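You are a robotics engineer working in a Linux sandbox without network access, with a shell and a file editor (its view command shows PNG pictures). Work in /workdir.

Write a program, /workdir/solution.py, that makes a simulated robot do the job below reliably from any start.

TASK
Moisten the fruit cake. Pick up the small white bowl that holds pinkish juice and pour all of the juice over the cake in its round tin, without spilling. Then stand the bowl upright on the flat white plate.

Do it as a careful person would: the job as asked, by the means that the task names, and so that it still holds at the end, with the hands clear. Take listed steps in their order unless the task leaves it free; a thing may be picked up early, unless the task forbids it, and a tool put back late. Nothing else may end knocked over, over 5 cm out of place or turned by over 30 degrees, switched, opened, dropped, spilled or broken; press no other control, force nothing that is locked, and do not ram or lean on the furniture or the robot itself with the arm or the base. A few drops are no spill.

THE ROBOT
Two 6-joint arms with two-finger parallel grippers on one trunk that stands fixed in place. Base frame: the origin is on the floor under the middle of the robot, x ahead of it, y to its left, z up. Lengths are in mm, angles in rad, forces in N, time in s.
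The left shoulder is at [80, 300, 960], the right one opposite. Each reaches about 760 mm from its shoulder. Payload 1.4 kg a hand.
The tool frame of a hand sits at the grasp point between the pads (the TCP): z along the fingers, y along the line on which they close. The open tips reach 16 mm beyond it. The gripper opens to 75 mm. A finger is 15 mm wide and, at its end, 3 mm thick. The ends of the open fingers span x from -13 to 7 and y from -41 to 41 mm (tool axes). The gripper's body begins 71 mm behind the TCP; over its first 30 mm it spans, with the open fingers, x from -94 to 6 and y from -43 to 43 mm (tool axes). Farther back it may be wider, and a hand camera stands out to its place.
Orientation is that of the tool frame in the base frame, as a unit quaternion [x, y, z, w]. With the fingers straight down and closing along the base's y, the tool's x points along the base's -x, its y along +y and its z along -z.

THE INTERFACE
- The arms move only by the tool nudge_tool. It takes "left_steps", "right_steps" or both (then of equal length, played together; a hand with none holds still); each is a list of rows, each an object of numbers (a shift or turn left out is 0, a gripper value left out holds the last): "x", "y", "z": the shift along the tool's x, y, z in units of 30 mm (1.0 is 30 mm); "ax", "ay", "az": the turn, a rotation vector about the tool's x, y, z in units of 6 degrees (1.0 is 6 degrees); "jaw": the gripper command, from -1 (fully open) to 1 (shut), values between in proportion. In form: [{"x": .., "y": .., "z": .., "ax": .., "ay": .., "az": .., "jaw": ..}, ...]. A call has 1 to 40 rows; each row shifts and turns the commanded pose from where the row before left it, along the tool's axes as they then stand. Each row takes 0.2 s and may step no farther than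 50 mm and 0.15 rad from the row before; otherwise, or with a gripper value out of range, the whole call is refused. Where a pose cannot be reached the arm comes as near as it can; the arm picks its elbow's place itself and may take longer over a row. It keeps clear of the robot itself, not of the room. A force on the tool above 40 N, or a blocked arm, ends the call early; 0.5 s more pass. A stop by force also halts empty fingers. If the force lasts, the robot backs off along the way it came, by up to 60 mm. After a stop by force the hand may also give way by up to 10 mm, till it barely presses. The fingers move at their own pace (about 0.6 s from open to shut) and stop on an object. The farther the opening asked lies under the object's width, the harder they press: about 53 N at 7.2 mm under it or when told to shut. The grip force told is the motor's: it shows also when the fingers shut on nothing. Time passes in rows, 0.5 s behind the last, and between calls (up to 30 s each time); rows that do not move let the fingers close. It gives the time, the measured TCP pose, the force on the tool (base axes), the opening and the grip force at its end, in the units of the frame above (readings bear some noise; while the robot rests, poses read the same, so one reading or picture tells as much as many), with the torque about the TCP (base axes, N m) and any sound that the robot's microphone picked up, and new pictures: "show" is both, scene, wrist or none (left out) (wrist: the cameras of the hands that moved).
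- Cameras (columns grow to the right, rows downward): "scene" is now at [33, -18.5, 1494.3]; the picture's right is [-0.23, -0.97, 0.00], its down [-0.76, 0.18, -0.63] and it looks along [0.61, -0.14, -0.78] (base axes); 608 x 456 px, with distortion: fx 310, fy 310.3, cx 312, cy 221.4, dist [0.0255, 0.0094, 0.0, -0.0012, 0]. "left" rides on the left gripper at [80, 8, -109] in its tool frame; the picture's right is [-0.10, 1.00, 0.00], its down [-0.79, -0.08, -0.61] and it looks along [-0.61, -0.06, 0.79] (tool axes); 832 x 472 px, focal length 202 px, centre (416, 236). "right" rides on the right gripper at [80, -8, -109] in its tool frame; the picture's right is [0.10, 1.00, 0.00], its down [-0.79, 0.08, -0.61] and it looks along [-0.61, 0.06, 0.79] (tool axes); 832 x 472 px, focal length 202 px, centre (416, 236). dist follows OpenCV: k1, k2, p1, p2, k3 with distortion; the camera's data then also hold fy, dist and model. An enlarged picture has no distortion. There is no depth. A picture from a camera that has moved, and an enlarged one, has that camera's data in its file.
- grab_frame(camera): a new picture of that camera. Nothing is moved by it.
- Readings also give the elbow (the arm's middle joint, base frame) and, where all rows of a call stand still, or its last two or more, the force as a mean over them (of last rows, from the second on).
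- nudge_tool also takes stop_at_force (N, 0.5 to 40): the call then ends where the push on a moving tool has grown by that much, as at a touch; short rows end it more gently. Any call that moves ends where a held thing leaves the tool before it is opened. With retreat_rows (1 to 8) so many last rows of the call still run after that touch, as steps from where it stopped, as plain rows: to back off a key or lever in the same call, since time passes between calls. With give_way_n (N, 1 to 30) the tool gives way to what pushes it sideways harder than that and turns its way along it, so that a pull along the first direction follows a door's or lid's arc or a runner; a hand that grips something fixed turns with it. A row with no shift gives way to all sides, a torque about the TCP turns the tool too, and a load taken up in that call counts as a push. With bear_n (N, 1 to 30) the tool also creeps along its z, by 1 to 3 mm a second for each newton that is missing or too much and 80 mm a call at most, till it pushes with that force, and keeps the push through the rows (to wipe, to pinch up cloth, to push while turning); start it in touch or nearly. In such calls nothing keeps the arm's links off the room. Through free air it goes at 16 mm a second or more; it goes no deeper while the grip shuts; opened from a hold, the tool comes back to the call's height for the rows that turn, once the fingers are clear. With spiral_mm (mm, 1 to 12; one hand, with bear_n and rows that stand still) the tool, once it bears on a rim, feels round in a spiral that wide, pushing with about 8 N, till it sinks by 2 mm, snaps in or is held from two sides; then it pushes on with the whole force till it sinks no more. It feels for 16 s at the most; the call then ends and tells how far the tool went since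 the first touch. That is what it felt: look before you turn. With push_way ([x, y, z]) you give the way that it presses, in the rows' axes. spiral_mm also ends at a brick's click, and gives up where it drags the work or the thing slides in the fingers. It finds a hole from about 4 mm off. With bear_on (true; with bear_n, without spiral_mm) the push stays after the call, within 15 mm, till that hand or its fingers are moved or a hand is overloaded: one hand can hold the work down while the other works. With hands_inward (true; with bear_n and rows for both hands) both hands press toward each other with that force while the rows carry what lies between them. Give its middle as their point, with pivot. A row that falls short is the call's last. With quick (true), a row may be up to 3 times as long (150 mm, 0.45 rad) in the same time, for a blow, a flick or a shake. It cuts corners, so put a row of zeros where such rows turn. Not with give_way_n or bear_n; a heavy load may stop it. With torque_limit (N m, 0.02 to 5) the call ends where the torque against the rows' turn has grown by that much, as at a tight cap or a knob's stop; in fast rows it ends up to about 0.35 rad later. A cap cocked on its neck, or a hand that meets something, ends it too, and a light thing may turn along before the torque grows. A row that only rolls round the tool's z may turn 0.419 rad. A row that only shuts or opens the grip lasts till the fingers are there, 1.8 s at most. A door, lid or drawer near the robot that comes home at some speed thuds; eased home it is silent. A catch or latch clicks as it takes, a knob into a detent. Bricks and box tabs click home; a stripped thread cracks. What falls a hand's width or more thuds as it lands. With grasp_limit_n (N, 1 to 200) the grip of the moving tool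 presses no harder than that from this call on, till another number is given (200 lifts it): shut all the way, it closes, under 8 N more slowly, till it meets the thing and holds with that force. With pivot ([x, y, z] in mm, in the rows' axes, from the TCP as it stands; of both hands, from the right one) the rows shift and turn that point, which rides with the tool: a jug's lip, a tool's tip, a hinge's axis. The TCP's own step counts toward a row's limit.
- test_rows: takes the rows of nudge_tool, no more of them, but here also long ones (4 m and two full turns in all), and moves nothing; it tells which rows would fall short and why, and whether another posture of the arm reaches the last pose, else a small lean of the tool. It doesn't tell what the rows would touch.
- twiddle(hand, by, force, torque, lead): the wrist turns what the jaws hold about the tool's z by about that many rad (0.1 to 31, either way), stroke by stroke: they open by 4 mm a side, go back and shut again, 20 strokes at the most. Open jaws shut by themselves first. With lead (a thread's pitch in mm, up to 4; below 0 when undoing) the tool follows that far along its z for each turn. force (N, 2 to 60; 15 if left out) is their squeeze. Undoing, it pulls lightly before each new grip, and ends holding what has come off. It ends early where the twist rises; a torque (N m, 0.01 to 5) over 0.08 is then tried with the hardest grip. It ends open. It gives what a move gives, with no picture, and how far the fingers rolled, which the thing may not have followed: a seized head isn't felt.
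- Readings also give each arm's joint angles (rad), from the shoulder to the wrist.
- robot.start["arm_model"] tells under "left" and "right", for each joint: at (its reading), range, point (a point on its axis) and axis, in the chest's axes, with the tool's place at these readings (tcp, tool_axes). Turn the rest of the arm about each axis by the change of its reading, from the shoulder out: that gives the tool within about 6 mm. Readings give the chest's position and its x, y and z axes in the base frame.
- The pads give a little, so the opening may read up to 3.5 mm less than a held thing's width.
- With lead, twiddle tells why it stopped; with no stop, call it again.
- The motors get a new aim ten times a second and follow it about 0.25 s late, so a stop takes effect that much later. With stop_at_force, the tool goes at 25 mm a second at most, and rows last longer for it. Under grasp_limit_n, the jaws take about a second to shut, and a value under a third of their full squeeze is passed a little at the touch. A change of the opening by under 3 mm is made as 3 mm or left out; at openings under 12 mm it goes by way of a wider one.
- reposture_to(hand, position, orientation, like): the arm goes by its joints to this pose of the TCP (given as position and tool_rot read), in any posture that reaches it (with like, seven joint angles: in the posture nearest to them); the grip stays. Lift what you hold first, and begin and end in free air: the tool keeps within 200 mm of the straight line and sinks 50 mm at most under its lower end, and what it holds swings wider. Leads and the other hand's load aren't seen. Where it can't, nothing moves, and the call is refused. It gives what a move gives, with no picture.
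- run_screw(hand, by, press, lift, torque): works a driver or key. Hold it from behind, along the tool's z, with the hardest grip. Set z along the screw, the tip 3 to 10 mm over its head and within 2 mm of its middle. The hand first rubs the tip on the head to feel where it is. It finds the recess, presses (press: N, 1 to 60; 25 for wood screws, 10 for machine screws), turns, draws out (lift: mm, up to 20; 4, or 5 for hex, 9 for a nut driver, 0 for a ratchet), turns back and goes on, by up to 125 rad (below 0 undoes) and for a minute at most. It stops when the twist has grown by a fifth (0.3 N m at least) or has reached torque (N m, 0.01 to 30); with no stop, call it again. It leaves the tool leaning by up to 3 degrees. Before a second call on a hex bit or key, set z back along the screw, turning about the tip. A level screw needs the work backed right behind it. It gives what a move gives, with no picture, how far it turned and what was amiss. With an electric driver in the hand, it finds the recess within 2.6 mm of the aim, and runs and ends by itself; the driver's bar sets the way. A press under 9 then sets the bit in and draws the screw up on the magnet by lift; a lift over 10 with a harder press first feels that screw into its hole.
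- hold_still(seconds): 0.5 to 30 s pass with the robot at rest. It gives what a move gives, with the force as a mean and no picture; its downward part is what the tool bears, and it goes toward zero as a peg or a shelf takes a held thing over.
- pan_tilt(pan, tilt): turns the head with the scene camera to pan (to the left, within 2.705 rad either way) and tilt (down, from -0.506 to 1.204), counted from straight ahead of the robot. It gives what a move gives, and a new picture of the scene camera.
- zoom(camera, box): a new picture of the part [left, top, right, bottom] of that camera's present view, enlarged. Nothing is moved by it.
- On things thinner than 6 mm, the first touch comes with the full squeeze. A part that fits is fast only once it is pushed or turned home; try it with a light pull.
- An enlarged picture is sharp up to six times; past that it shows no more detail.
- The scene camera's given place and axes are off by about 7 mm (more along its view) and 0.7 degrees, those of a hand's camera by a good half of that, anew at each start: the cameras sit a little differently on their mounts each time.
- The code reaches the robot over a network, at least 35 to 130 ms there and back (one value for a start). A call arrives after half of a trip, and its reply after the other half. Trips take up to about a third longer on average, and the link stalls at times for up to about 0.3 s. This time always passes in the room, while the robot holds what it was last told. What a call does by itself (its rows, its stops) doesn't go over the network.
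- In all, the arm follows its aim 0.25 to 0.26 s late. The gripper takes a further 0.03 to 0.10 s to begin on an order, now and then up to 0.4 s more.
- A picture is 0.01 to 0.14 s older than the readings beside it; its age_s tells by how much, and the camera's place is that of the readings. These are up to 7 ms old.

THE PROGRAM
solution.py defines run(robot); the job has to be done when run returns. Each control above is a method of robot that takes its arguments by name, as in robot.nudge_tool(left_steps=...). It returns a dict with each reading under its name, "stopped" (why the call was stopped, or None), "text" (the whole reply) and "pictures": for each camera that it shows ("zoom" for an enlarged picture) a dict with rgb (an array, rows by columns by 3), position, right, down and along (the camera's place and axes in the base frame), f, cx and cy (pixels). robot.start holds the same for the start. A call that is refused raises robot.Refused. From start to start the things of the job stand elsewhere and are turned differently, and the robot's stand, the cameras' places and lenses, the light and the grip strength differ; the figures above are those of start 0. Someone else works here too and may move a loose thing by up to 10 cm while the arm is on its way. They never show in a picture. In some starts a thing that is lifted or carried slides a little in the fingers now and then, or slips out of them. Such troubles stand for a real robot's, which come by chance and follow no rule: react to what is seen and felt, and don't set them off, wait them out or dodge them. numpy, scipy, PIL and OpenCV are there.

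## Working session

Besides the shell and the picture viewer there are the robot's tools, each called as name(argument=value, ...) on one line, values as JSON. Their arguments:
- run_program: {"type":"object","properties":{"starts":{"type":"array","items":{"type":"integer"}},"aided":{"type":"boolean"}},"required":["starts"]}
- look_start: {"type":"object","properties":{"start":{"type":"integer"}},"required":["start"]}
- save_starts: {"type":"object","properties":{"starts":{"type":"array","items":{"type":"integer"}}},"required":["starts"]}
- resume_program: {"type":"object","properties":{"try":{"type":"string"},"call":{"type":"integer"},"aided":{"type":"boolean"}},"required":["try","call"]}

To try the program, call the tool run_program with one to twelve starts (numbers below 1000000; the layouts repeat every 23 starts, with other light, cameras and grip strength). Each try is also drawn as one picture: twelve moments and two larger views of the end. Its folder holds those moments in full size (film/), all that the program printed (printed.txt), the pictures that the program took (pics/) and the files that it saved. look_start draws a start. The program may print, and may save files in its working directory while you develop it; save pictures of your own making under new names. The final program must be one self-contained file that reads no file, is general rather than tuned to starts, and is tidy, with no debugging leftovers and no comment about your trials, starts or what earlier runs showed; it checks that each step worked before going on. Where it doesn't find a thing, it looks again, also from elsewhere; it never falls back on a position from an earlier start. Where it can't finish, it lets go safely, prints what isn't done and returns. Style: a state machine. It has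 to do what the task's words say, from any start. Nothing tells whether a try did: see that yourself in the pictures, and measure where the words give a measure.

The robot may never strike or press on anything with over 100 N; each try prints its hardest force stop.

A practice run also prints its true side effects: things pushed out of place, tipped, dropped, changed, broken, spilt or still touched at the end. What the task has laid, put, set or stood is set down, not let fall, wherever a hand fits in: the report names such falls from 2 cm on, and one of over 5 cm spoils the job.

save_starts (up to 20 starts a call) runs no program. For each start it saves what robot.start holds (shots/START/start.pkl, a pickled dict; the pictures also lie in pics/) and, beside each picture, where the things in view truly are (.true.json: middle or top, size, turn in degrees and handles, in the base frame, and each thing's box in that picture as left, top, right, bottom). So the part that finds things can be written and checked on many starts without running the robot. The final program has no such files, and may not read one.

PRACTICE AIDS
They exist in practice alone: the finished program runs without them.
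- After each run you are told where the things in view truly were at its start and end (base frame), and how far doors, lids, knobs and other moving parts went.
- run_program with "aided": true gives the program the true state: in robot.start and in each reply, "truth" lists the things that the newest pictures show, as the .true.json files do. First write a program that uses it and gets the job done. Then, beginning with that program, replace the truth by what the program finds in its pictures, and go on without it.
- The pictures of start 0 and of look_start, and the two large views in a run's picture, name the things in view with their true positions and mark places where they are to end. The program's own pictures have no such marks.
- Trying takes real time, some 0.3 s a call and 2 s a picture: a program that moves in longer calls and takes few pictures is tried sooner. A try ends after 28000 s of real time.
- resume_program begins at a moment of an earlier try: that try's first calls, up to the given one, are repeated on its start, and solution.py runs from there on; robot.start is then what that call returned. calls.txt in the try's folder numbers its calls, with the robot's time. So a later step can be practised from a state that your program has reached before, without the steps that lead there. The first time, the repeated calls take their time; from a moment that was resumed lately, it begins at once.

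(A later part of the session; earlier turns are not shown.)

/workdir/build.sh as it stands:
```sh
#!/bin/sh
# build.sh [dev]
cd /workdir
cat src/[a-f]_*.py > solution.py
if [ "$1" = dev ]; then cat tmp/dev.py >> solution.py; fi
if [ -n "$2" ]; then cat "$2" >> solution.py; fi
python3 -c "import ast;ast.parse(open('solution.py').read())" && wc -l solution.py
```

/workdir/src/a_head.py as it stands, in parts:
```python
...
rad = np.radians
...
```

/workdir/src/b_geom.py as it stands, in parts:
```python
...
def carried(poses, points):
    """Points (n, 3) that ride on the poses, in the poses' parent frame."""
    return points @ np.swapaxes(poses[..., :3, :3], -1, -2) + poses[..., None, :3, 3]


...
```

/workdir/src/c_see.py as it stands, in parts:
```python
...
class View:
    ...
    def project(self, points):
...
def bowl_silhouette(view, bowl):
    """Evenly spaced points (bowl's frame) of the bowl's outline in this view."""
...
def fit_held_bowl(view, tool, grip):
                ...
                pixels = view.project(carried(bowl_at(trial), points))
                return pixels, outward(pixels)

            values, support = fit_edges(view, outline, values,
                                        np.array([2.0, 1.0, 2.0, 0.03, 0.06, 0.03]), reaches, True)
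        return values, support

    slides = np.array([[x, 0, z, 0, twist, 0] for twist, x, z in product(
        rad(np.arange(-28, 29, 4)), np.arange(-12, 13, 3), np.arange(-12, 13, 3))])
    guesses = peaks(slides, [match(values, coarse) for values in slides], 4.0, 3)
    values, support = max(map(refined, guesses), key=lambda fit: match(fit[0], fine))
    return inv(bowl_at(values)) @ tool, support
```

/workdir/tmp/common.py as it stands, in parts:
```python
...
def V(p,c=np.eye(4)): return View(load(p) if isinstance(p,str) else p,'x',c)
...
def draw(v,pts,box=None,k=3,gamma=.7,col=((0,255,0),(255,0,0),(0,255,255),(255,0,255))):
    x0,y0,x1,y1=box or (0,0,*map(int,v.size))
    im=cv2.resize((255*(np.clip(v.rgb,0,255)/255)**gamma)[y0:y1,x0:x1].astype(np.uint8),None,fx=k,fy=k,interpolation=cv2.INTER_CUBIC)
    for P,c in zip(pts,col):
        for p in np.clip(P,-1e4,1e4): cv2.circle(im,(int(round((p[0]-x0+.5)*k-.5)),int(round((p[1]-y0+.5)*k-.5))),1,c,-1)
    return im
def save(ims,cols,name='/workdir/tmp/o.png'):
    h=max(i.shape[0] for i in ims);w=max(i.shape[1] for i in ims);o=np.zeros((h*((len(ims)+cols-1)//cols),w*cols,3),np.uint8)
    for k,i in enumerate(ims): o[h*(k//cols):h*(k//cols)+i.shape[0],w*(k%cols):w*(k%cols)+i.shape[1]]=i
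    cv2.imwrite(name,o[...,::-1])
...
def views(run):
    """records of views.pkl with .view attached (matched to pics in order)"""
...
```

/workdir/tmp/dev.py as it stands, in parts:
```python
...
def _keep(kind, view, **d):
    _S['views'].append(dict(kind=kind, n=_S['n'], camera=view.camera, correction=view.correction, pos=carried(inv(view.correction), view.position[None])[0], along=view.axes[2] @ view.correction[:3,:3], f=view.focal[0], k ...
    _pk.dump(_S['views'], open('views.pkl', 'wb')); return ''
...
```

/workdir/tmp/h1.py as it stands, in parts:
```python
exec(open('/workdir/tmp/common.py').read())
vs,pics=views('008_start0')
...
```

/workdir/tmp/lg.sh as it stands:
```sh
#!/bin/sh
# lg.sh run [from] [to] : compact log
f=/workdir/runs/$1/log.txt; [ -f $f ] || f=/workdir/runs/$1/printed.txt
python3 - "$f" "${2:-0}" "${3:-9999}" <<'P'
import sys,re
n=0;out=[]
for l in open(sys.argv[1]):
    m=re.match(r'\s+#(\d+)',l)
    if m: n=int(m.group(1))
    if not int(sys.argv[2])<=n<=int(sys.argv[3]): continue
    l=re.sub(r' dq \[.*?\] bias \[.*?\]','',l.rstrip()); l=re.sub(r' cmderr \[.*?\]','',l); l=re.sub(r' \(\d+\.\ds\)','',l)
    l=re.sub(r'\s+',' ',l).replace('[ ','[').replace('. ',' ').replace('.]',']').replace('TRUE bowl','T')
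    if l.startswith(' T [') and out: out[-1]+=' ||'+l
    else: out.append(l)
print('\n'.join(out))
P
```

View /workdir/runs/009_start3/film.png

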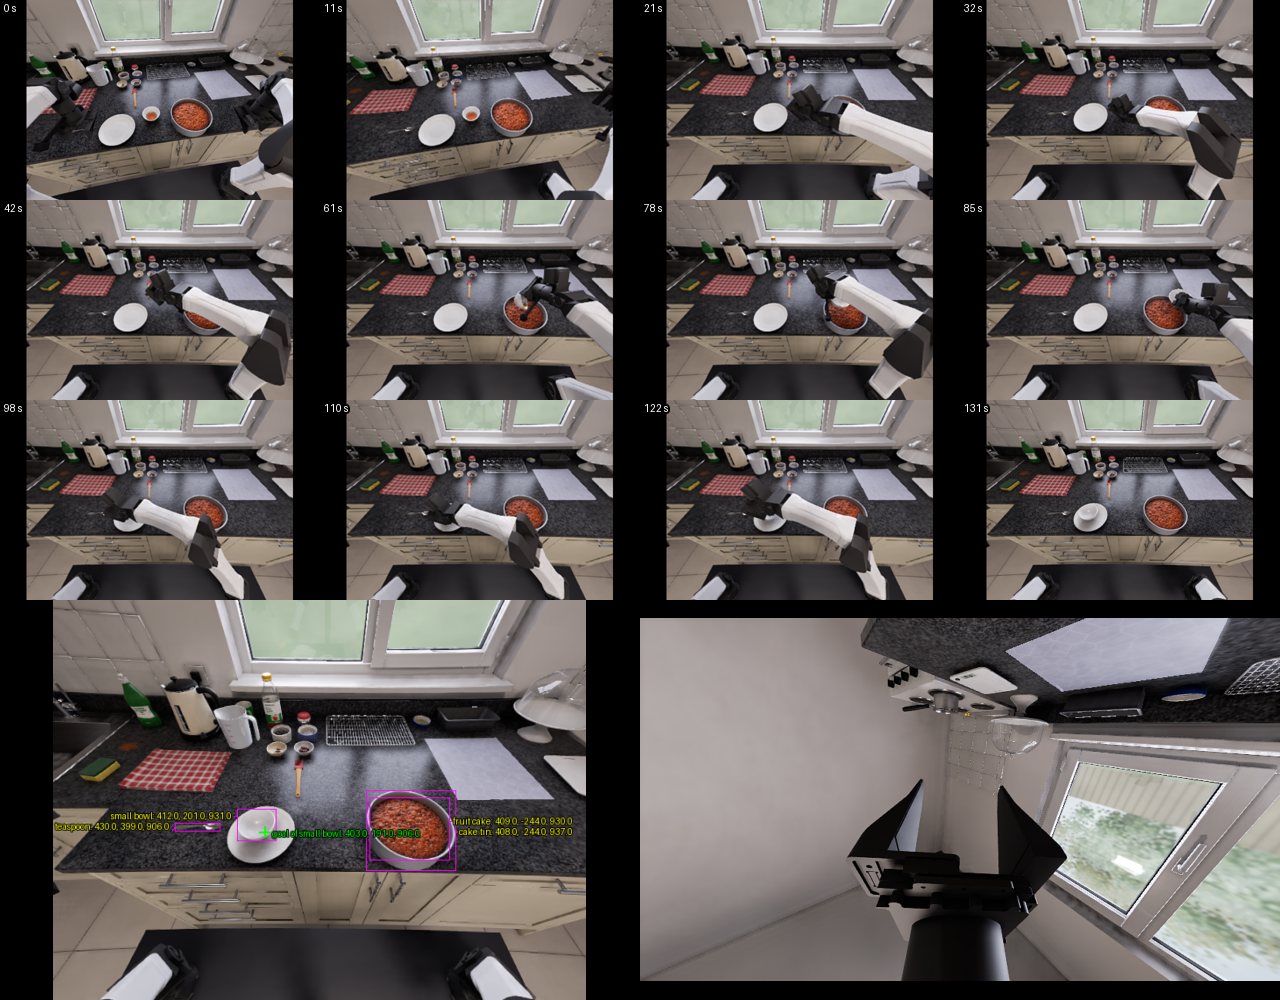

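```bash
cd /workdir && cat > tmp/held.py <<'E'
exec(open('/workdir/tmp/common.py').read())
vs,pics=views(sys.argv[1])
ims=[]
for v in vs:
    if v['kind']=='held':
        w=V(v['pic'],v['correction'])
        b0=v['tool']@inv(v['grip']);b1=v['tool']@inv(v['fit'])
        c=w.project(b0[:3,3]).astype(int); x0=int(np.clip(c[0]-150,0,532)); y0=int(np.clip(c[1]-140,0,232))
        im=draw(w,[w.project(carried(b0,bowl_silhouette(w,b0)))[::2],w.project(carried(b1,bowl_silhouette(w,b1)))[::2]],(x0,y0,x0+300,y0+240),k=2)
        cv2.putText(im,f"#{v['n']}",(5,25),0,.8,(255,255,0),2); ims.append(im)
save(ims[:9],3)
E
python3 tmp/held.py 009_start3; for i in 0 1 2 3 4 5; do echo "start $i: $(grep -o ' w [0-9.]*' runs/009_start$i/printed.txt | awk '$2<20{printf "%s ",$2}')"; grep -h "fit_held\|Trouble" runs/009_start$i/printed.txt | sed 's/ (.*//;s/ *fit_held_bowl: slide//' | tr -s ' ' | tr '\n' ';'; echo; done
```

```text
start 0: 5.4 5.2 5.2 5.2 5.2 5.2 5.2 5.2 5.2 5.2 5.2 5.2 5.2 5.2 5.2 5.2 5.2 5.2 5.2 5.2 5.2 5.2 5.2 5.2 5.2 5.2 5.2 5.2 5.2 5.2 5.2 5.2 
 [ 4.1 1.1 -11.4] [ 0.6 4.4 -0. ] sup 0.79; [ 0.8 0.8 -2.3] [-1.2 -0.5 2.8] sup 0.90; [-1.7 1.4 -2.9] [-0.6 4.9 0.6] sup 0.90; [-1.1 2.2 -4.9] [2.6 6.5 1.7] sup 0.84; [-1.6 2.2 -4.5] [2.6 4.9 1.1] sup 0.84; [-2.4 1.5 -3.8] [1.3 5.6 0.3] sup 0.88;
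start 1: 5.5 5.5 5.5 5.5 5.5 5.5 5.5 5.5 5.5 5.5 5.5 5.5 5.5 5.5 5.5 5.5 5.5 5.5 5.5 5.5 5.5 5.5 5.5 5.5 5.5 5.5 5.5 5.5 5.5 5.5 5.5 5.5 5.5 5.5 
 [-0.5 -1. -3. ] [-0.2 7.5 0.3] sup 0.70; [ 0.3 -4. -2.9] [-1. 5.8 -3.4] sup 0.96; [-2.4 -3.9 -5.9] [-1.8 8.4 -0.8] sup 0.88; [ 0.4 -4.5 -3.7] [-2.4 5.7 -3.2] sup 0.90; [-0.2 -4. -2.6] [-0.1 5.2 -3.1] sup 0.92; [ 1.3 -3.8 -3.3] [-0.8 4.2 -3.6] sup 0.87;
start 2: 5.5 5.5 5.5 5.5 5.5 5.5 5.5 5.5 5.5 5.5 5.5 5.5 5.5 5.5 5.5 5.5 5.5 5.5 5.5 5.5 5.5 5.5 5.5 5.5 5.5 5.5 5.5 5.5 5.5 5.5 5.5 5.5 
 [ 2. -1.8 -6.5] [-1.2 1.2 2.7] sup 0.74; [-0.3 3.4 -2.3] [-0.1 0.7 3.2] sup 0.83; [ 0.9 3.3 -4.7] [0.7 0.6 3.3] sup 0.86; [ 0. 4.4 -3.3] [0.7 0.1 3.4] sup 0.85; [-0.5 3.5 -2.1] [ 0.7 -0.5 2.4] sup 0.83; [ 0.2 3.2 -2.7] [-0.4 0.9 3.4] sup 0.92;
start 3: 5.4 5.4 5.0 5.0 3.8 3.8 3.8 3.8 3.8 3.8 3.8 3.8 3.7 3.7 3.7 2.9 2.4 2.4 2.4 2.4 2.4 2.4 2.4 2.4 2.4 2.4 2.4 2.4 2.4 2.4 2.4 2.4 2.3 2.3 2.3 2.3 2.4 
 [ 3.8 -0.4 -7.2] [-0.6 -1. 0. ] sup 0.84; [ -4.6 -2.8 -14.6] [-0.2 0.4 0.4] sup 0.91;Trouble in lift: the bowl did not come up; [ -4. -2.5 -14.9] [-0.2 -0.3 -0.2] sup 0.92; [ -4.3 -2.5 -14.7] [-0.2 -0.1 -0.4] sup 0.94; [ -5.3 -2.6 -15.7] [0.1 0.2 0.3] sup 0.91; [-12.2 -4. -6.5] [-1.7 7.7 0.3] sup 0.68; [-9.9 -2.7 -6.3] [-1.4 9.6 -1.2] sup 0.81;
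start 4: 5.2 5.2 5.2 5.2 5.2 5.2 5.2 5.2 5.2 5.2 5.2 5.2 5.2 5.2 5.2 5.2 5.2 5.2 5.2 5.2 5.2 5.2 5.2 5.2 5.2 5.2 5.2 5.2 5.2 5.2 
 [ 7.2 2.4 -8.6] [ 0.4 -1.6 -1.5] sup 0.75; [ 5.3 -2.7 -3.7] [-0.2 -1.6 -2.4] sup 0.90; [ 2.3 -3.1 -3.2] [-0.4 -0.8 0.1] sup 0.90; [ 3.5 -4. -4.4] [-1.4 -1.1 -1.7] sup 0.87; [ 4. -2.5 -4.3] [-0.7 -0.7 -1.1] sup 0.96; [ 3.7 -2.4 -3.3] [-0.5 -1.4 -1.3] sup 0.95;
start 5: 5.9 5.9 5.6 5.6 5.6 5.6 5.6 5.6 5.6 5.6 5.6 5.6 5.6 5.6 5.6 5.2 4.9 4.9 4.9 4.5 4.5 4.5 4.5 4.5 4.5 4.5 4.5 4.5 4.5 4.5 4.5 
 [ 2.2 -3.2 -5.1] [-3.4 6.7 -2.3] sup 0.88; [ 0.4 -3.1 -3.2] [-0.3 7.5 -1.8] sup 0.90; [ 0.3 -3.5 -3.5] [-0.5 7.2 -1.9] sup 0.91; [ 2. 0.1 -2.7] [ 1.6 5.8 -1.3] sup 0.79; [ 1.9 -1.9 -9.1] [ 1. 4.3 -2.6] sup 0.93; [ 1.4 -2.3 -8.9] [ 1.1 6.4 -2.2] sup 0.87;
```

View /workdir/tmp/o.png

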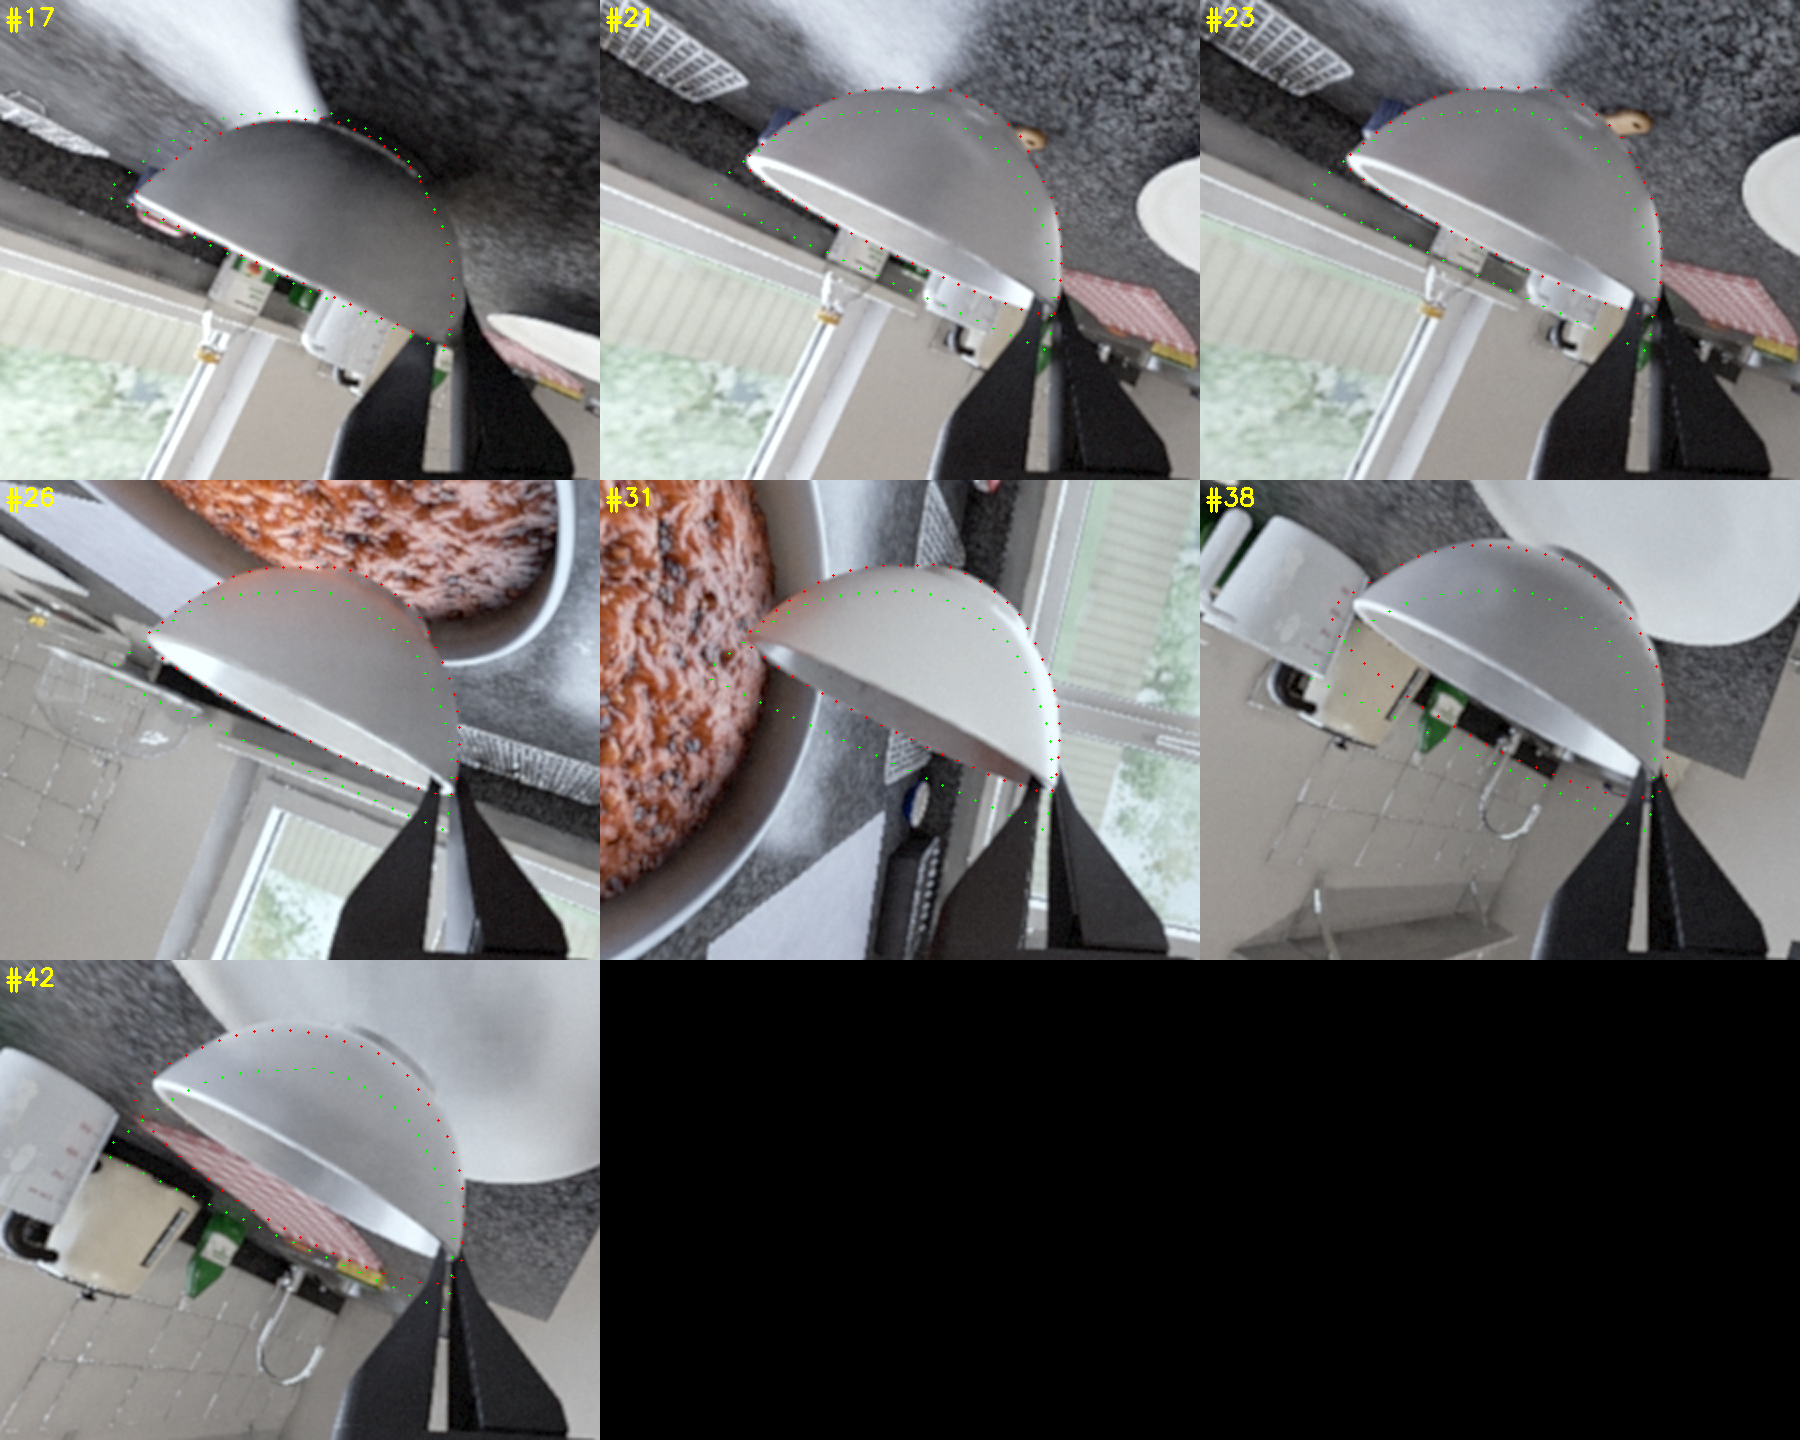

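```bash
cd /workdir && python3 - <<'E'
def sub(f,a,b):
    s=open(f).read(); assert s.count(a)==1,(f,a,s.count(a)); open(f,'w').write(s.replace(a,b))
sub('src/c_see.py',"rad(np.arange(-28, 29, 4)), np.arange(-12, 13, 3), np.arange(-12, 13, 3))","rad(np.arange(-24, 25, 4)), np.arange(-21, 13, 3), np.arange(-24, 7, 3))")
E
./build.sh dev; tmp/lg.sh 009_start5 14 46
```

```text
1304 solution.py
 #14 r 10r t=33.9 at [598.6 69.7 939.2] spare 46 w 44.1 F 5
 #15 r 2r t=35.0 at [600.7 68.5 940 ] spare 46 w 44.1 F 12
 #16 r 2r t=36.0 at [600.2 70.5 940.7] spare 46 w 44.1 F 2
 #17 r 2r t=37.1 at [599.4 69.9 938.8] spare 46 w 44.1 F 3
 #18 r 6r t=39.3 at [601.2 69 940.3] spare 46 w 5.9 F 5 || T [637 29 925] tilt 2 | est [638.4 37.9 927.5] tilt 1
 #19 r 1r t=40.1 at [601.3 69 940.3] spare 46 w 5.9 F 5 || T [637 29 925] tilt 2 | est [638.5 37.9 927.5] tilt 1
 fit_held_bowl: slide [2.2 -3.2 -5.1] [-3.4 6.7 -2.3] sup 0.88
== lift
 #20 r 8r t=43.1 at [594 65.4 948.5] spare 37 w 5.6 F 8 || T [629 27 931] tilt 6 | est [630.6 34 934.8] tilt 3
 #21 r 6r t=44.9 at [599.6 68.3 967.6] spare 32 w 5.6 F 2 || T [634 31 949] tilt 5 | est [636.4 37.2 953.9] tilt 1
 #22 r 8r t=47.1 at [587.2 59.8 1022.4] spare 18 w 5.6 F 9 || T [621 22 1003] tilt 6 | est [623.8 28.5 1008.5] tilt 2
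 #23 r 4r t=48.6 at [584.9 58 1035.7] spare 19 w 5.6 F 3 || T [619 21 1017] tilt 5 | est [621.8 26.9 1022.2] tilt 1
 #24 r 1r t=49.4 at [585 58 1035.9] spare 19 w 5.6 F 4 || T [619 21 1017] tilt 5 | est [621.9 26.9 1022.4] tilt 1
 fit_held_bowl: slide [0.4 -3.1 -3.2] [-0.3 7.5 -1.8] sup 0.90
== carry_to_cake
 #25 r 16r t=53.9 at [647.8 -140.2 1041 ] spare 37 w 5.6 F 5 || T [678 -177 1023] tilt 5 | est [681.7 -174.7 1027.6] tilt 0
 #26 r 1r t=54.8 at [647.8 -140.2 1041.1] spare 37 w 5.6 F 5 || T [678 -177 1023] tilt 5 | est [681.7 -174.7 1027.7] tilt 0
 fit_held_bowl: slide [0.3 -3.5 -3.5] [-0.5 7.2 -1.9] sup 0.91
 seek_ring: R118 [706.7 -229.5 974.3] off [-55.3 -16.9 -0.7] tilt [-1.7 1.2] sup 0.93
== pour
 #27 r 4r t=57.3 at [655 -145.3 1056.5] spare 31 w 5.6 F 16 || T [686 -182 1040] tilt 4 | est [689.3 -179.7 1044 ] tilt 1
 #28 r 4r t=58.8 at [657.5 -144.7 1041.3] spare 31 w 5.6 F 6 || T [688 -182 1025] tilt 5 | est [691.6 -179 1028.1] tilt 0
 #29 r 33r t=66.0 at [687.5 -164.9 1066.1] spare 64 w 5.6 F 10 || T [710 -186 1014] tilt 55 | est [710.8 -181.1 1024.8] tilt 51
 #30 r 33r t=73.2 at [682.8 -228.2 1099 ] spare 128 w 5.6 F 1 || T [716 -218 1044] tilt 102 | est [711.5 -216 1059.8] tilt 99
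 #31 hold_still {'seconds': 2.5} t=76.4 || T [716 -219 1044] tilt 102 | est [711.5 -216 1059.8] tilt 99
 #32 r 1r t=77.2 at [682.8 -228.7 1098.8] spare 128 w 5.6 F 2 || T [716 -219 1044] tilt 102 | est [711.5 -216.5 1059.6] tilt 99
 fit_held_bowl: slide [2 0.1 -2.7] [1.6 5.8 -1.3] sup 0.79
 #33 r 27r t=84.0 at [661.9 -147.4 1037.9] spare 29 w 5.6 F 3 || T [693 -187 1020] tilt 5 | est [696 -181.7 1024.7] tilt 0
== inspect
 #34 pan_tilt {'pan': 0.0, 'tilt': 0.85} t=85.1 || T [693 -187 1020] tilt 5 | est [696 -181.7 1024.7] tilt 0
 best_showing: [696 -181.8 1059.7] tilt 28
 #35 r 18r t=89.5 at [714.7 -139.2 1055.1] spare 22 w 5.2 F 16 || T [707 -188 1040] tilt 30 | est [708.4 -187.5 1043.4] tilt 28
 #36 zoom {'camera': 'scene', 'box': [333, 106, 430, 179]} t=None || T [707 -188 1041] tilt 30 | est [708.4 -187.5 1043.4] tilt 28
 seek_ring: R52 [709.6 -189.7 1067.9] off [11.7 -4.9 4.1] tilt [-28.4 3 ] sup 0.27
== carry_to_plate
 #37 r 25r t=95.8 at [386.6 169.1 1027.9] spare 73 w 4.9 F 4 || T [440 159 1007] tilt 5 | est [434.6 164.3 1014.5] tilt 1
 #38 r 4r t=97.3 at [379.1 169.2 1039.8] spare 72 w 4.9 F 3 || T [433 161 1019] tilt 5 | est [427.2 165.2 1026.5] tilt 0
 #39 r 1r t=98.1 at [379 169.3 1039.9] spare 72 w 4.9 F 4 || T [433 161 1019] tilt 5 | est [427.1 165.3 1026.6] tilt 0
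 fit_held_bowl: slide [1.9 -1.9 -9.1] [1 4.3 -2.6] sup 0.93
 seek_ring: R98 [476.8 262.2 924.2] off [-4.1 2.2 4.2] tilt [-1 -0.3] sup 1.00
 error [9.5 5.4 12.1] [-0.8 2.8 -0.7]
== set_down
 #40 r 10r t=101.8 at [394.5 222 1057.7] spare 16 w 4.5 F 9 || T [447 218 1042] tilt 3 | est [442.4 231.3 1040.8] tilt 1
 #41 r 4r t=103.3 at [397.2 223.3 1049.2] spare 15 w 4.5 F 13 || T [449 219 1034] tilt 2 | est [445.2 232.2 1032.2] tilt 0
 #42 r 7r t=105.4 at [414.4 242.7 993.5] spare 18 w 4.5 F 4 || T [464 240 978] tilt 2 | est [462.2 251.3 976.2] tilt 0
 #43 r 2r t=106.4 at [416.3 242.6 989 ] spare 19 w 4.5 F 2 || T [466 240 973] tilt 2 | est [464.2 251.1 971.8] tilt 0
 #44 r 1r t=107.3 at [416.3 242.6 989 ] spare 19 w 4.5 F 1 || T [466 240 973] tilt 2 | est [464.2 251.1 971.8] tilt 0
 fit_held_bowl: slide [1.4 -2.3 -8.9] [1.1 6.4 -2.2] sup 0.87
 seek_ring: R98 [480.2 261.5 918.3] off [3.5 -0.7 -1.7] tilt [-0.4 -0.2] sup 1.00
 error [8 4.1 11.2] [-1.1 2.9 -0.4]
 #45 r 6r t=110.0 at [425.4 246.7 968.9] spare 22 w 4.5 F 7 || T [475 244 951] tilt 2 | est [473.3 255.3 951.7] tilt 0
 #46 r 8r t=112.2 at [432.1 254.1 956.7] spare 18 w 4.5 F 9 || T [481 251 939] tilt 2 | est [480.1 262.7 939.6] tilt 0
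```

run_program(starts=[6,7,8,9,10,11,12,13,14,15,16,17], aided=true)

```text
start 6: the program ran to its end; ended at 125 s after 52 calls; force stops 0; side effects: none; picture: runs/010_start6/film.png
truly, at the start (base frame, mm): small bowl middle [536.0, 125.0, 925.0], turned -12.0 degrees; cake tin middle [520.0, -125.0, 937.0], turned 67.0 degrees; plate top [550.0, 300.0, 906.0], turned -90.0 degrees; side plate middle [550.0, 300.0, 910.0], turned -90.0 degrees; fruit cake middle [519.0, -125.0, 930.0]; teaspoon middle [530.0, 549.0, 906.0], turned -90.0 degrees; right middle cupboard door middle [434.0, -199.0, 511.0], turned to 0.0 degrees (shut 0.0, open 108.0); top drawer middle [632.0, 550.0, 779.0], slid to 0.0 (shut 0.0, open 475.0); left middle cupboard door middle [434.0, 99.0, 511.0], turned to 0.0 degrees (shut 0.0, open 108.0)
truly, at the end (base frame, mm): small bowl middle [564.0, 294.0, 931.0], turned -1.0 degrees; cake tin middle [520.0, -125.0, 937.0], turned 67.0 degrees; plate top [550.0, 300.0, 906.0], turned -90.0 degrees; teaspoon middle [530.0, 549.0, 906.0], turned -90.0 degrees
truly, parts that move: right middle cupboard door turns from 0 (shut) to 108 (open) degrees: 0 at the start, 0 to 0 on the way, 0 at the end; top drawer slides from 0 (shut) to 475 (open) mm: 0 at the start, 0 to 0 on the way, 0 at the end; left middle cupboard door turns from 0 (shut) to 108 (open) degrees: 0 at the start, 0 to 0 on the way, 0 at the end; second drawer slides from 0 (shut) to 475 (open) mm: 0 at the start, 0 to 0 on the way, 0 at the end
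Done: the juice is on the cake and the bowl stands on the plate.

start 7: the program ran to its end; ended at 161 s after 72 calls; force stops 0; side effects: none; picture: runs/010_start7/film.png
truly, at the start (base frame, mm): small bowl middle [474.0, -20.0, 925.0], turned 178.0 degrees; cake tin middle [511.0, -310.0, 937.0], turned 172.0 degrees; plate top [407.0, 177.0, 906.0], turned -69.0 degrees; teaspoon middle [430.0, 399.0, 906.0], turned -90.0 degrees; side plate middle [407.0, 177.0, 910.0], turned -69.0 degrees; fruit cake middle [511.0, -311.0, 930.0]; top drawer middle [532.0, 400.0, 779.0], slid to 0.0 (shut 0.0, open 475.0); pastry brush middle [662.0, 105.0, 906.0], turned 4.0 degrees
truly, at the end (base frame, mm): small bowl middle [426.0, 207.0, 931.0], turned 174.0 degrees; cake tin middle [511.0, -310.0, 937.0], turned 172.0 degrees; plate top [407.0, 177.0, 906.0], turned -69.0 degrees; teaspoon middle [430.0, 399.0, 906.0], turned -90.0 degrees; fruit cake middle [511.0, -311.0, 930.0]
truly, parts that move: top drawer slides from 0 (shut) to 475 (open) mm: 0 at the start, 0 to 0 on the way, 0 at the end; right cupboard drawer slides from 0 (shut) to 475 (open) mm: 0 at the start, 0 to 0 on the way, 0 at the end; second drawer slides from 0 (shut) to 475 (open) mm: 0 at the start, 0 to 0 on the way, 0 at the end
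Done: the juice is on the cake and the bowl stands on the plate.

start 8: the program ran to its end; ended at 186 s after 90 calls; force stops 0; side effects: none; picture: runs/010_start8/film.png
truly, at the start (base frame, mm): small bowl middle [653.0, -7.0, 925.0], turned 59.0 degrees; cake tin middle [572.0, -263.0, 937.0], turned -65.0 degrees; plate top [401.0, 179.0, 906.0], turned 74.0 degrees; side plate middle [401.0, 179.0, 910.0], turned 74.0 degrees; teaspoon middle [430.0, 399.0, 906.0], turned -90.0 degrees; top drawer middle [532.0, 400.0, 779.0], slid to 0.0 (shut 0.0, open 475.0); fruit cake middle [573.0, -262.0, 930.0]; pastry brush middle [662.0, 105.0, 906.0], turned 4.0 degrees
truly, at the end (base frame, mm): small bowl middle [419.0, 184.0, 931.0], turned 136.0 degrees; cake tin middle [572.0, -263.0, 937.0], turned -65.0 degrees; plate top [401.0, 179.0, 906.0], turned 74.0 degrees; teaspoon middle [430.0, 399.0, 906.0], turned -90.0 degrees
truly, parts that move: top drawer slides from 0 (shut) to 475 (open) mm: 0 at the start, 0 to 0 on the way, 0 at the end; second drawer slides from 0 (shut) to 475 (open) mm: 0 at the start, 0 to 0 on the way, 0 at the end
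Done: the juice is on the cake and the bowl stands on the plate.

start 9: the program ran to its end; ended at 160 s after 74 calls; force stops 0; side effects: none; picture: runs/010_start9/film.png
truly, at the start (base frame, mm): small bowl middle [668.0, 53.0, 925.0], turned -29.0 degrees; cake tin middle [620.0, -160.0, 937.0], turned 87.0 degrees; plate top [474.0, 284.0, 906.0], turned -75.0 degrees; side plate middle [474.0, 284.0, 910.0], turned -75.0 degrees; teaspoon middle [480.0, 499.0, 906.0], turned -90.0 degrees; fruit cake middle [619.0, -160.0, 930.0]; top drawer middle [582.0, 500.0, 779.0], slid to 0.0 (shut 0.0, open 475.0); right middle cupboard door middle [384.0, -249.0, 511.0], turned to 0.0 degrees (shut 0.0, open 108.0); second drawer middle [582.0, 500.0, 635.0], slid to 0.0 (shut 0.0, open 475.0); pastry brush middle [712.0, 205.0, 906.0], turned 4.0 degrees
truly, at the end (base frame, mm): small bowl middle [564.0, 94.0, 925.0], turned 1.0 degrees; cake tin middle [620.0, -160.0, 937.0], turned 87.0 degrees; plate top [474.0, 284.0, 906.0], turned -75.0 degrees; teaspoon middle [480.0, 499.0, 906.0], turned -90.0 degrees; side plate middle [474.0, 284.0, 910.0], turned -75.0 degrees
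truly, parts that move: top drawer slides from 0 (shut) to 475 (open) mm: 0 at the start, 0 to 0 on the way, 0 at the end; right middle cupboard door turns from 0 (shut) to 108 (open) degrees: 0 at the start, 0 to 0 on the way, 0 at the end; second drawer slides from 0 (shut) to 475 (open) mm: 0 at the start, 0 to 0 on the way, 0 at the end
Trouble in take: the bowl is not where it was seen
Not done: the juice has not been poured over the cake.
Not done: the bowl does not stand upright on the plate.

start 10: the program ran to its end; ended at 132 s after 57 calls; force stops 0; side effects: none; picture: runs/010_start10/film.png
truly, at the start (base frame, mm): small bowl middle [576.0, -19.0, 925.0], turned -95.0 degrees; cake tin middle [588.0, -253.0, 937.0], turned 8.0 degrees; plate top [392.0, 199.0, 906.0], turned 82.0 degrees; side plate middle [392.0, 199.0, 910.0], turned 82.0 degrees; teaspoon middle [430.0, 449.0, 906.0], turned -90.0 degrees; top drawer middle [532.0, 450.0, 779.0], slid to 0.0 (shut 0.0, open 475.0); pastry brush middle [662.0, 155.0, 906.0], turned 4.0 degrees; fruit cake middle [588.0, -252.0, 930.0]
truly, at the end (base frame, mm): small bowl middle [398.0, 204.0, 931.0], turned -65.0 degrees; cake tin middle [588.0, -253.0, 937.0], turned 8.0 degrees; plate top [392.0, 199.0, 906.0], turned 82.0 degrees; teaspoon middle [430.0, 449.0, 906.0], turned -90.0 degrees; side plate middle [392.0, 199.0, 910.0], turned 82.0 degrees
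truly, parts that move: top drawer slides from 0 (shut) to 475 (open) mm: 0 at the start, 0 to 0 on the way, 0 at the end; second drawer slides from 0 (shut) to 475 (open) mm: 0 at the start, 0 to 0 on the way, 0 at the end
Done: the juice is on the cake and the bowl stands on the plate.

start 11: the program ran to its end; ended at 122 s after 56 calls; force stops 0; side effects: none; picture: runs/010_start11/film.png
truly, at the start (base frame, mm): small bowl middle [458.0, 10.0, 925.0], turned 88.0 degrees; cake tin middle [398.0, -271.0, 937.0], turned 173.0 degrees; plate top [413.0, 212.0, 906.0], turned -11.0 degrees; side plate middle [413.0, 212.0, 910.0], turned -11.0 degrees; teaspoon middle [430.0, 449.0, 906.0], turned -90.0 degrees; fruit cake middle [397.0, -272.0, 930.0]; top drawer middle [532.0, 450.0, 779.0], slid to 0.0 (shut 0.0, open 475.0); pastry brush middle [662.0, 155.0, 906.0], turned 4.0 degrees
truly, at the end (base frame, mm): small bowl middle [427.0, 224.0, 931.0], turned 94.0 degrees; cake tin middle [398.0, -271.0, 937.0], turned 173.0 degrees; teaspoon middle [430.0, 449.0, 906.0], turned -90.0 degrees; fruit cake middle [397.0, -272.0, 930.0]; side plate middle [413.0, 212.0, 910.0], turned -11.0 degrees
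truly, parts that move: top drawer slides from 0 (shut) to 475 (open) mm: 0 at the start, 0 to 0 on the way, 0 at the end; second drawer slides from 0 (shut) to 475 (open) mm: 0 at the start, 0 to 0 on the way, 0 at the end
Done: the juice is on the cake and the bowl stands on the plate.

start 12: the program ran to its end; ended at 265 s after 123 calls; force stops 0; side effects: none; picture: runs/010_start12/film.png
truly, at the start (base frame, mm): small bowl middle [662.0, 62.0, 925.0], turned -159.0 degrees; cake tin middle [598.0, -187.0, 937.0], turned -21.0 degrees; plate top [440.0, 134.0, 906.0], turned -8.0 degrees; side plate middle [440.0, 134.0, 910.0], turned -8.0 degrees; teaspoon middle [480.0, 499.0, 906.0], turned -90.0 degrees; fruit cake middle [598.0, -186.0, 930.0]; top drawer middle [582.0, 500.0, 779.0], slid to 0.0 (shut 0.0, open 475.0); right middle cupboard door middle [384.0, -249.0, 511.0], turned to 0.0 degrees (shut 0.0, open 108.0); second drawer middle [582.0, 500.0, 635.0], slid to 0.0 (shut 0.0, open 475.0); pastry brush middle [712.0, 205.0, 906.0], turned 4.0 degrees
truly, at the end (base frame, mm): small bowl middle [464.0, 119.0, 931.0], turned -173.0 degrees; cake tin middle [598.0, -187.0, 937.0], turned -21.0 degrees; plate top [440.0, 134.0, 906.0], turned -8.0 degrees; teaspoon middle [480.0, 499.0, 906.0], turned -90.0 degrees
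truly, parts that move: top drawer slides from 0 (shut) to 475 (open) mm: 0 at the start, 0 to 0 on the way, 0 at the end; right middle cupboard door turns from 0 (shut) to 108 (open) degrees: 0 at the start, 0 to 0 on the way, 0 at the end; second drawer slides from 0 (shut) to 475 (open) mm: 0 at the start, 0 to 0 on the way, 0 at the end; left middle cupboard door turns from 0 (shut) to 108 (open) degrees: 0 at the start, 0 to 0 on the way, 0 at the end
Trouble in take: the hand did not get to the bowl's wall
Trouble in set_down: the plate is not under the bowl
Done: the juice is on the cake and the bowl stands on the plate.

start 13: the program ran to its end; ended at 126 s after 53 calls; force stops 0; side effects: none; picture: runs/010_start13/film.png
truly, at the start (base frame, mm): small bowl middle [514.0, -5.0, 925.0], turned 172.0 degrees; cake tin middle [660.0, -225.0, 937.0], turned -84.0 degrees; plate top [454.0, 185.0, 906.0], turned 90.0 degrees; side plate middle [454.0, 185.0, 910.0], turned 90.0 degrees; teaspoon middle [480.0, 449.0, 906.0], turned -90.0 degrees; top drawer middle [582.0, 450.0, 779.0], slid to 0.0 (shut 0.0, open 475.0); fruit cake middle [661.0, -225.0, 930.0]; right middle cupboard door middle [384.0, -299.0, 511.0], turned to 0.0 degrees (shut 0.0, open 108.0); second drawer middle [582.0, 450.0, 635.0], slid to 0.0 (shut 0.0, open 475.0); pastry brush middle [712.0, 155.0, 906.0], turned 4.0 degrees
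truly, at the end (base frame, mm): small bowl middle [467.0, 206.0, 931.0], turned -156.0 degrees; cake tin middle [660.0, -225.0, 937.0], turned -84.0 degrees; plate top [454.0, 185.0, 906.0], turned 90.0 degrees; teaspoon middle [480.0, 449.0, 906.0], turned -90.0 degrees
truly, parts that move: top drawer slides from 0 (shut) to 475 (open) mm: 0 at the start, 0 to 0 on the way, 0 at the end; right middle cupboard door turns from 0 (shut) to 108 (open) degrees: 0 at the start, 0 to 0 on the way, 0 at the end; second drawer slides from 0 (shut) to 475 (open) mm: 0 at the start, 0 to 0 on the way, 0 at the end; left middle cupboard door turns from 0 (shut) to 108 (open) degrees: 0 at the start, 0 to 0 on the way, 0 at the end
Done: the juice is on the cake and the bowl stands on the plate.

start 14: the program ran to its end; ended at 115 s after 45 calls; force stops 0; side effects: none; picture: runs/010_start14/film.png
truly, at the start (base frame, mm): small bowl middle [747.0, 37.0, 925.0], turned -21.0 degrees; cake tin middle [587.0, -247.0, 937.0], turned -102.0 degrees; plate top [508.0, 228.0, 906.0], turned -176.0 degrees; side plate middle [508.0, 228.0, 910.0], turned -176.0 degrees; teaspoon middle [530.0, 449.0, 906.0], turned -90.0 degrees; fruit cake middle [588.0, -247.0, 930.0]; top drawer middle [632.0, 450.0, 779.0], slid to 0.0 (shut 0.0, open 475.0); right middle cupboard door middle [434.0, -299.0, 511.0], turned to 0.0 degrees (shut 0.0, open 108.0); second drawer middle [632.0, 450.0, 635.0], slid to 0.0 (shut 0.0, open 475.0)
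truly, at the end (base frame, mm): small bowl middle [747.0, 37.0, 925.0], turned -21.0 degrees; cake tin middle [587.0, -247.0, 937.0], turned -102.0 degrees; plate top [508.0, 228.0, 906.0], turned -176.0 degrees; teaspoon middle [530.0, 449.0, 906.0], turned -90.0 degrees
truly, parts that move: top drawer slides from 0 (shut) to 475 (open) mm: 0 at the start, 0 to 0 on the way, 0 at the end; right middle cupboard door turns from 0 (shut) to 108 (open) degrees: 0 at the start, 0 to 0 on the way, 0 at the end; second drawer slides from 0 (shut) to 475 (open) mm: 0 at the start, 0 to 0 on the way, 0 at the end
Trouble in take: the bowl is not where it was seen
Trouble in survey: stopped in row 22 (left hand): the arm was blocked; the commanded pose is now the measured one
Trouble in take: the bowl is not where it was seen
Trouble in survey: the left hand fell short
Trouble in survey: stopped in row 22 (left hand): the arm was blocked; the commanded pose is now the measured one
Trouble in take: the bowl is not where it was seen
Trouble in survey: stopped in row 22 (left hand): the arm was blocked; the commanded pose is now the measured one
Not done: the juice has not been poured over the cake.
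Not done: the bowl does not stand upright on the plate.

start 15: the program ran to its end; ended at 255 s after 124 calls; force stops 0; side effects: none; picture: runs/010_start15/film.png
truly, at the start (base frame, mm): small bowl middle [682.0, 58.0, 925.0], turned 28.0 degrees; cake tin middle [629.0, -195.0, 937.0], turned 180.0 degrees; plate top [530.0, 282.0, 906.0], turned -3.0 degrees; side plate middle [530.0, 282.0, 910.0], turned -3.0 degrees; fruit cake middle [629.0, -196.0, 930.0]; teaspoon middle [580.0, 499.0, 906.0], turned -90.0 degrees; right middle cupboard door middle [484.0, -249.0, 511.0], turned to 0.0 degrees (shut 0.0, open 108.0); top drawer middle [682.0, 500.0, 779.0], slid to 0.0 (shut 0.0, open 475.0)
truly, at the end (base frame, mm): small bowl middle [536.0, 284.0, 931.0], turned 63.0 degrees; cake tin middle [629.0, -195.0, 937.0], turned 180.0 degrees; plate top [530.0, 282.0, 906.0], turned -3.0 degrees; teaspoon middle [580.0, 499.0, 906.0], turned -90.0 degrees; side plate middle [530.0, 282.0, 910.0], turned -3.0 degrees
truly, parts that move: right middle cupboard door turns from 0 (shut) to 108 (open) degrees: 0 at the start, 0 to 0 on the way, 0 at the end; top drawer slides from 0 (shut) to 475 (open) mm: 0 at the start, 0 to 0 on the way, 0 at the end; left middle cupboard door turns from 0 (shut) to 108 (open) degrees: 0 at the start, 0 to 0 on the way, 0 at the end; second drawer slides from 0 (shut) to 475 (open) mm: 0 at the start, 0 to 0 on the way, 0 at the end
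Done: the juice is on the cake and the bowl stands on the plate.

start 16: the program ran to its end; ended at 138 s after 58 calls; force stops 0; side effects: none; picture: runs/010_start16/film.png
truly, at the start (base frame, mm): small bowl middle [492.0, -52.0, 925.0], turned -175.0 degrees; cake tin middle [480.0, -285.0, 937.0], turned -13.0 degrees; plate top [432.0, 178.0, 906.0], turned -177.0 degrees; teaspoon middle [430.0, 399.0, 906.0], turned -90.0 degrees; side plate middle [432.0, 178.0, 910.0], turned -177.0 degrees; fruit cake middle [480.0, -284.0, 930.0]; top drawer middle [532.0, 400.0, 779.0], slid to 0.0 (shut 0.0, open 475.0); pastry brush middle [662.0, 105.0, 906.0], turned 4.0 degrees
truly, at the end (base frame, mm): small bowl middle [432.0, 189.0, 931.0], turned -151.0 degrees; cake tin middle [480.0, -285.0, 937.0], turned -13.0 degrees; plate top [432.0, 178.0, 906.0], turned -177.0 degrees; teaspoon middle [430.0, 399.0, 906.0], turned -90.0 degrees; fruit cake middle [480.0, -284.0, 930.0]
truly, parts that move: top drawer slides from 0 (shut) to 475 (open) mm: 0 at the start, 0 to 0 on the way, 0 at the end; left middle cupboard door turns from 0 (shut) to 108 (open) degrees: 0 at the start, 0 to 0 on the way, 0 at the end; second drawer slides from 0 (shut) to 475 (open) mm: 0 at the start, 0 to 0 on the way, 0 at the end
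Done: the juice is on the cake and the bowl stands on the plate.

start 17: the program ran to its end; ended at 478 s after 345 calls; force stops 0; side effects: none; picture: runs/010_start17/film.png
truly, at the start (base frame, mm): small bowl middle [491.0, -1.0, 925.0], turned 3.0 degrees; cake tin middle [491.0, -262.0, 937.0], turned 12.0 degrees; plate top [405.0, 198.0, 906.0], turned 166.0 degrees; side plate middle [405.0, 198.0, 910.0], turned 166.0 degrees; teaspoon middle [430.0, 449.0, 906.0], turned -90.0 degrees; fruit cake middle [491.0, -261.0, 930.0]; top drawer middle [532.0, 450.0, 779.0], slid to 0.0 (shut 0.0, open 475.0); pastry brush middle [662.0, 155.0, 906.0], turned 4.0 degrees
truly, at the end (base frame, mm): small bowl middle [522.0, -177.0, 988.0], turned -54.0 degrees; cake tin middle [491.0, -262.0, 937.0], turned 12.0 degrees; plate top [405.0, 198.0, 906.0], turned 166.0 degrees; teaspoon middle [430.0, 449.0, 906.0], turned -90.0 degrees; fruit cake middle [490.0, -261.0, 930.0]
truly, parts that move: top drawer slides from 0 (shut) to 475 (open) mm: 0 at the start, 0 to 0 on the way, 0 at the end; left middle cupboard door turns from 0 (shut) to 108 (open) degrees: 0 at the start, 0 to 0 on the way, 0 at the end
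Trouble in carry_to_cake: stopped in row 27 (right hand): the held thing left the tool; the commanded pose is now the measured one
Trouble in survey: the bowl could not be found
Trouble in survey: the bowl could not be found
Trouble in survey: the bowl could not be found
Trouble in survey: the bowl could not be found
Trouble in survey: the bowl could not be found
Trouble in survey: the bowl could not be found
Trouble in survey: the bowl could not be found
Trouble in survey: the bowl could not be found
Trouble in survey: the bowl could not be found
Not done: the juice has not been poured over the cake.
Not done: the bowl does not stand upright on the plate.
```

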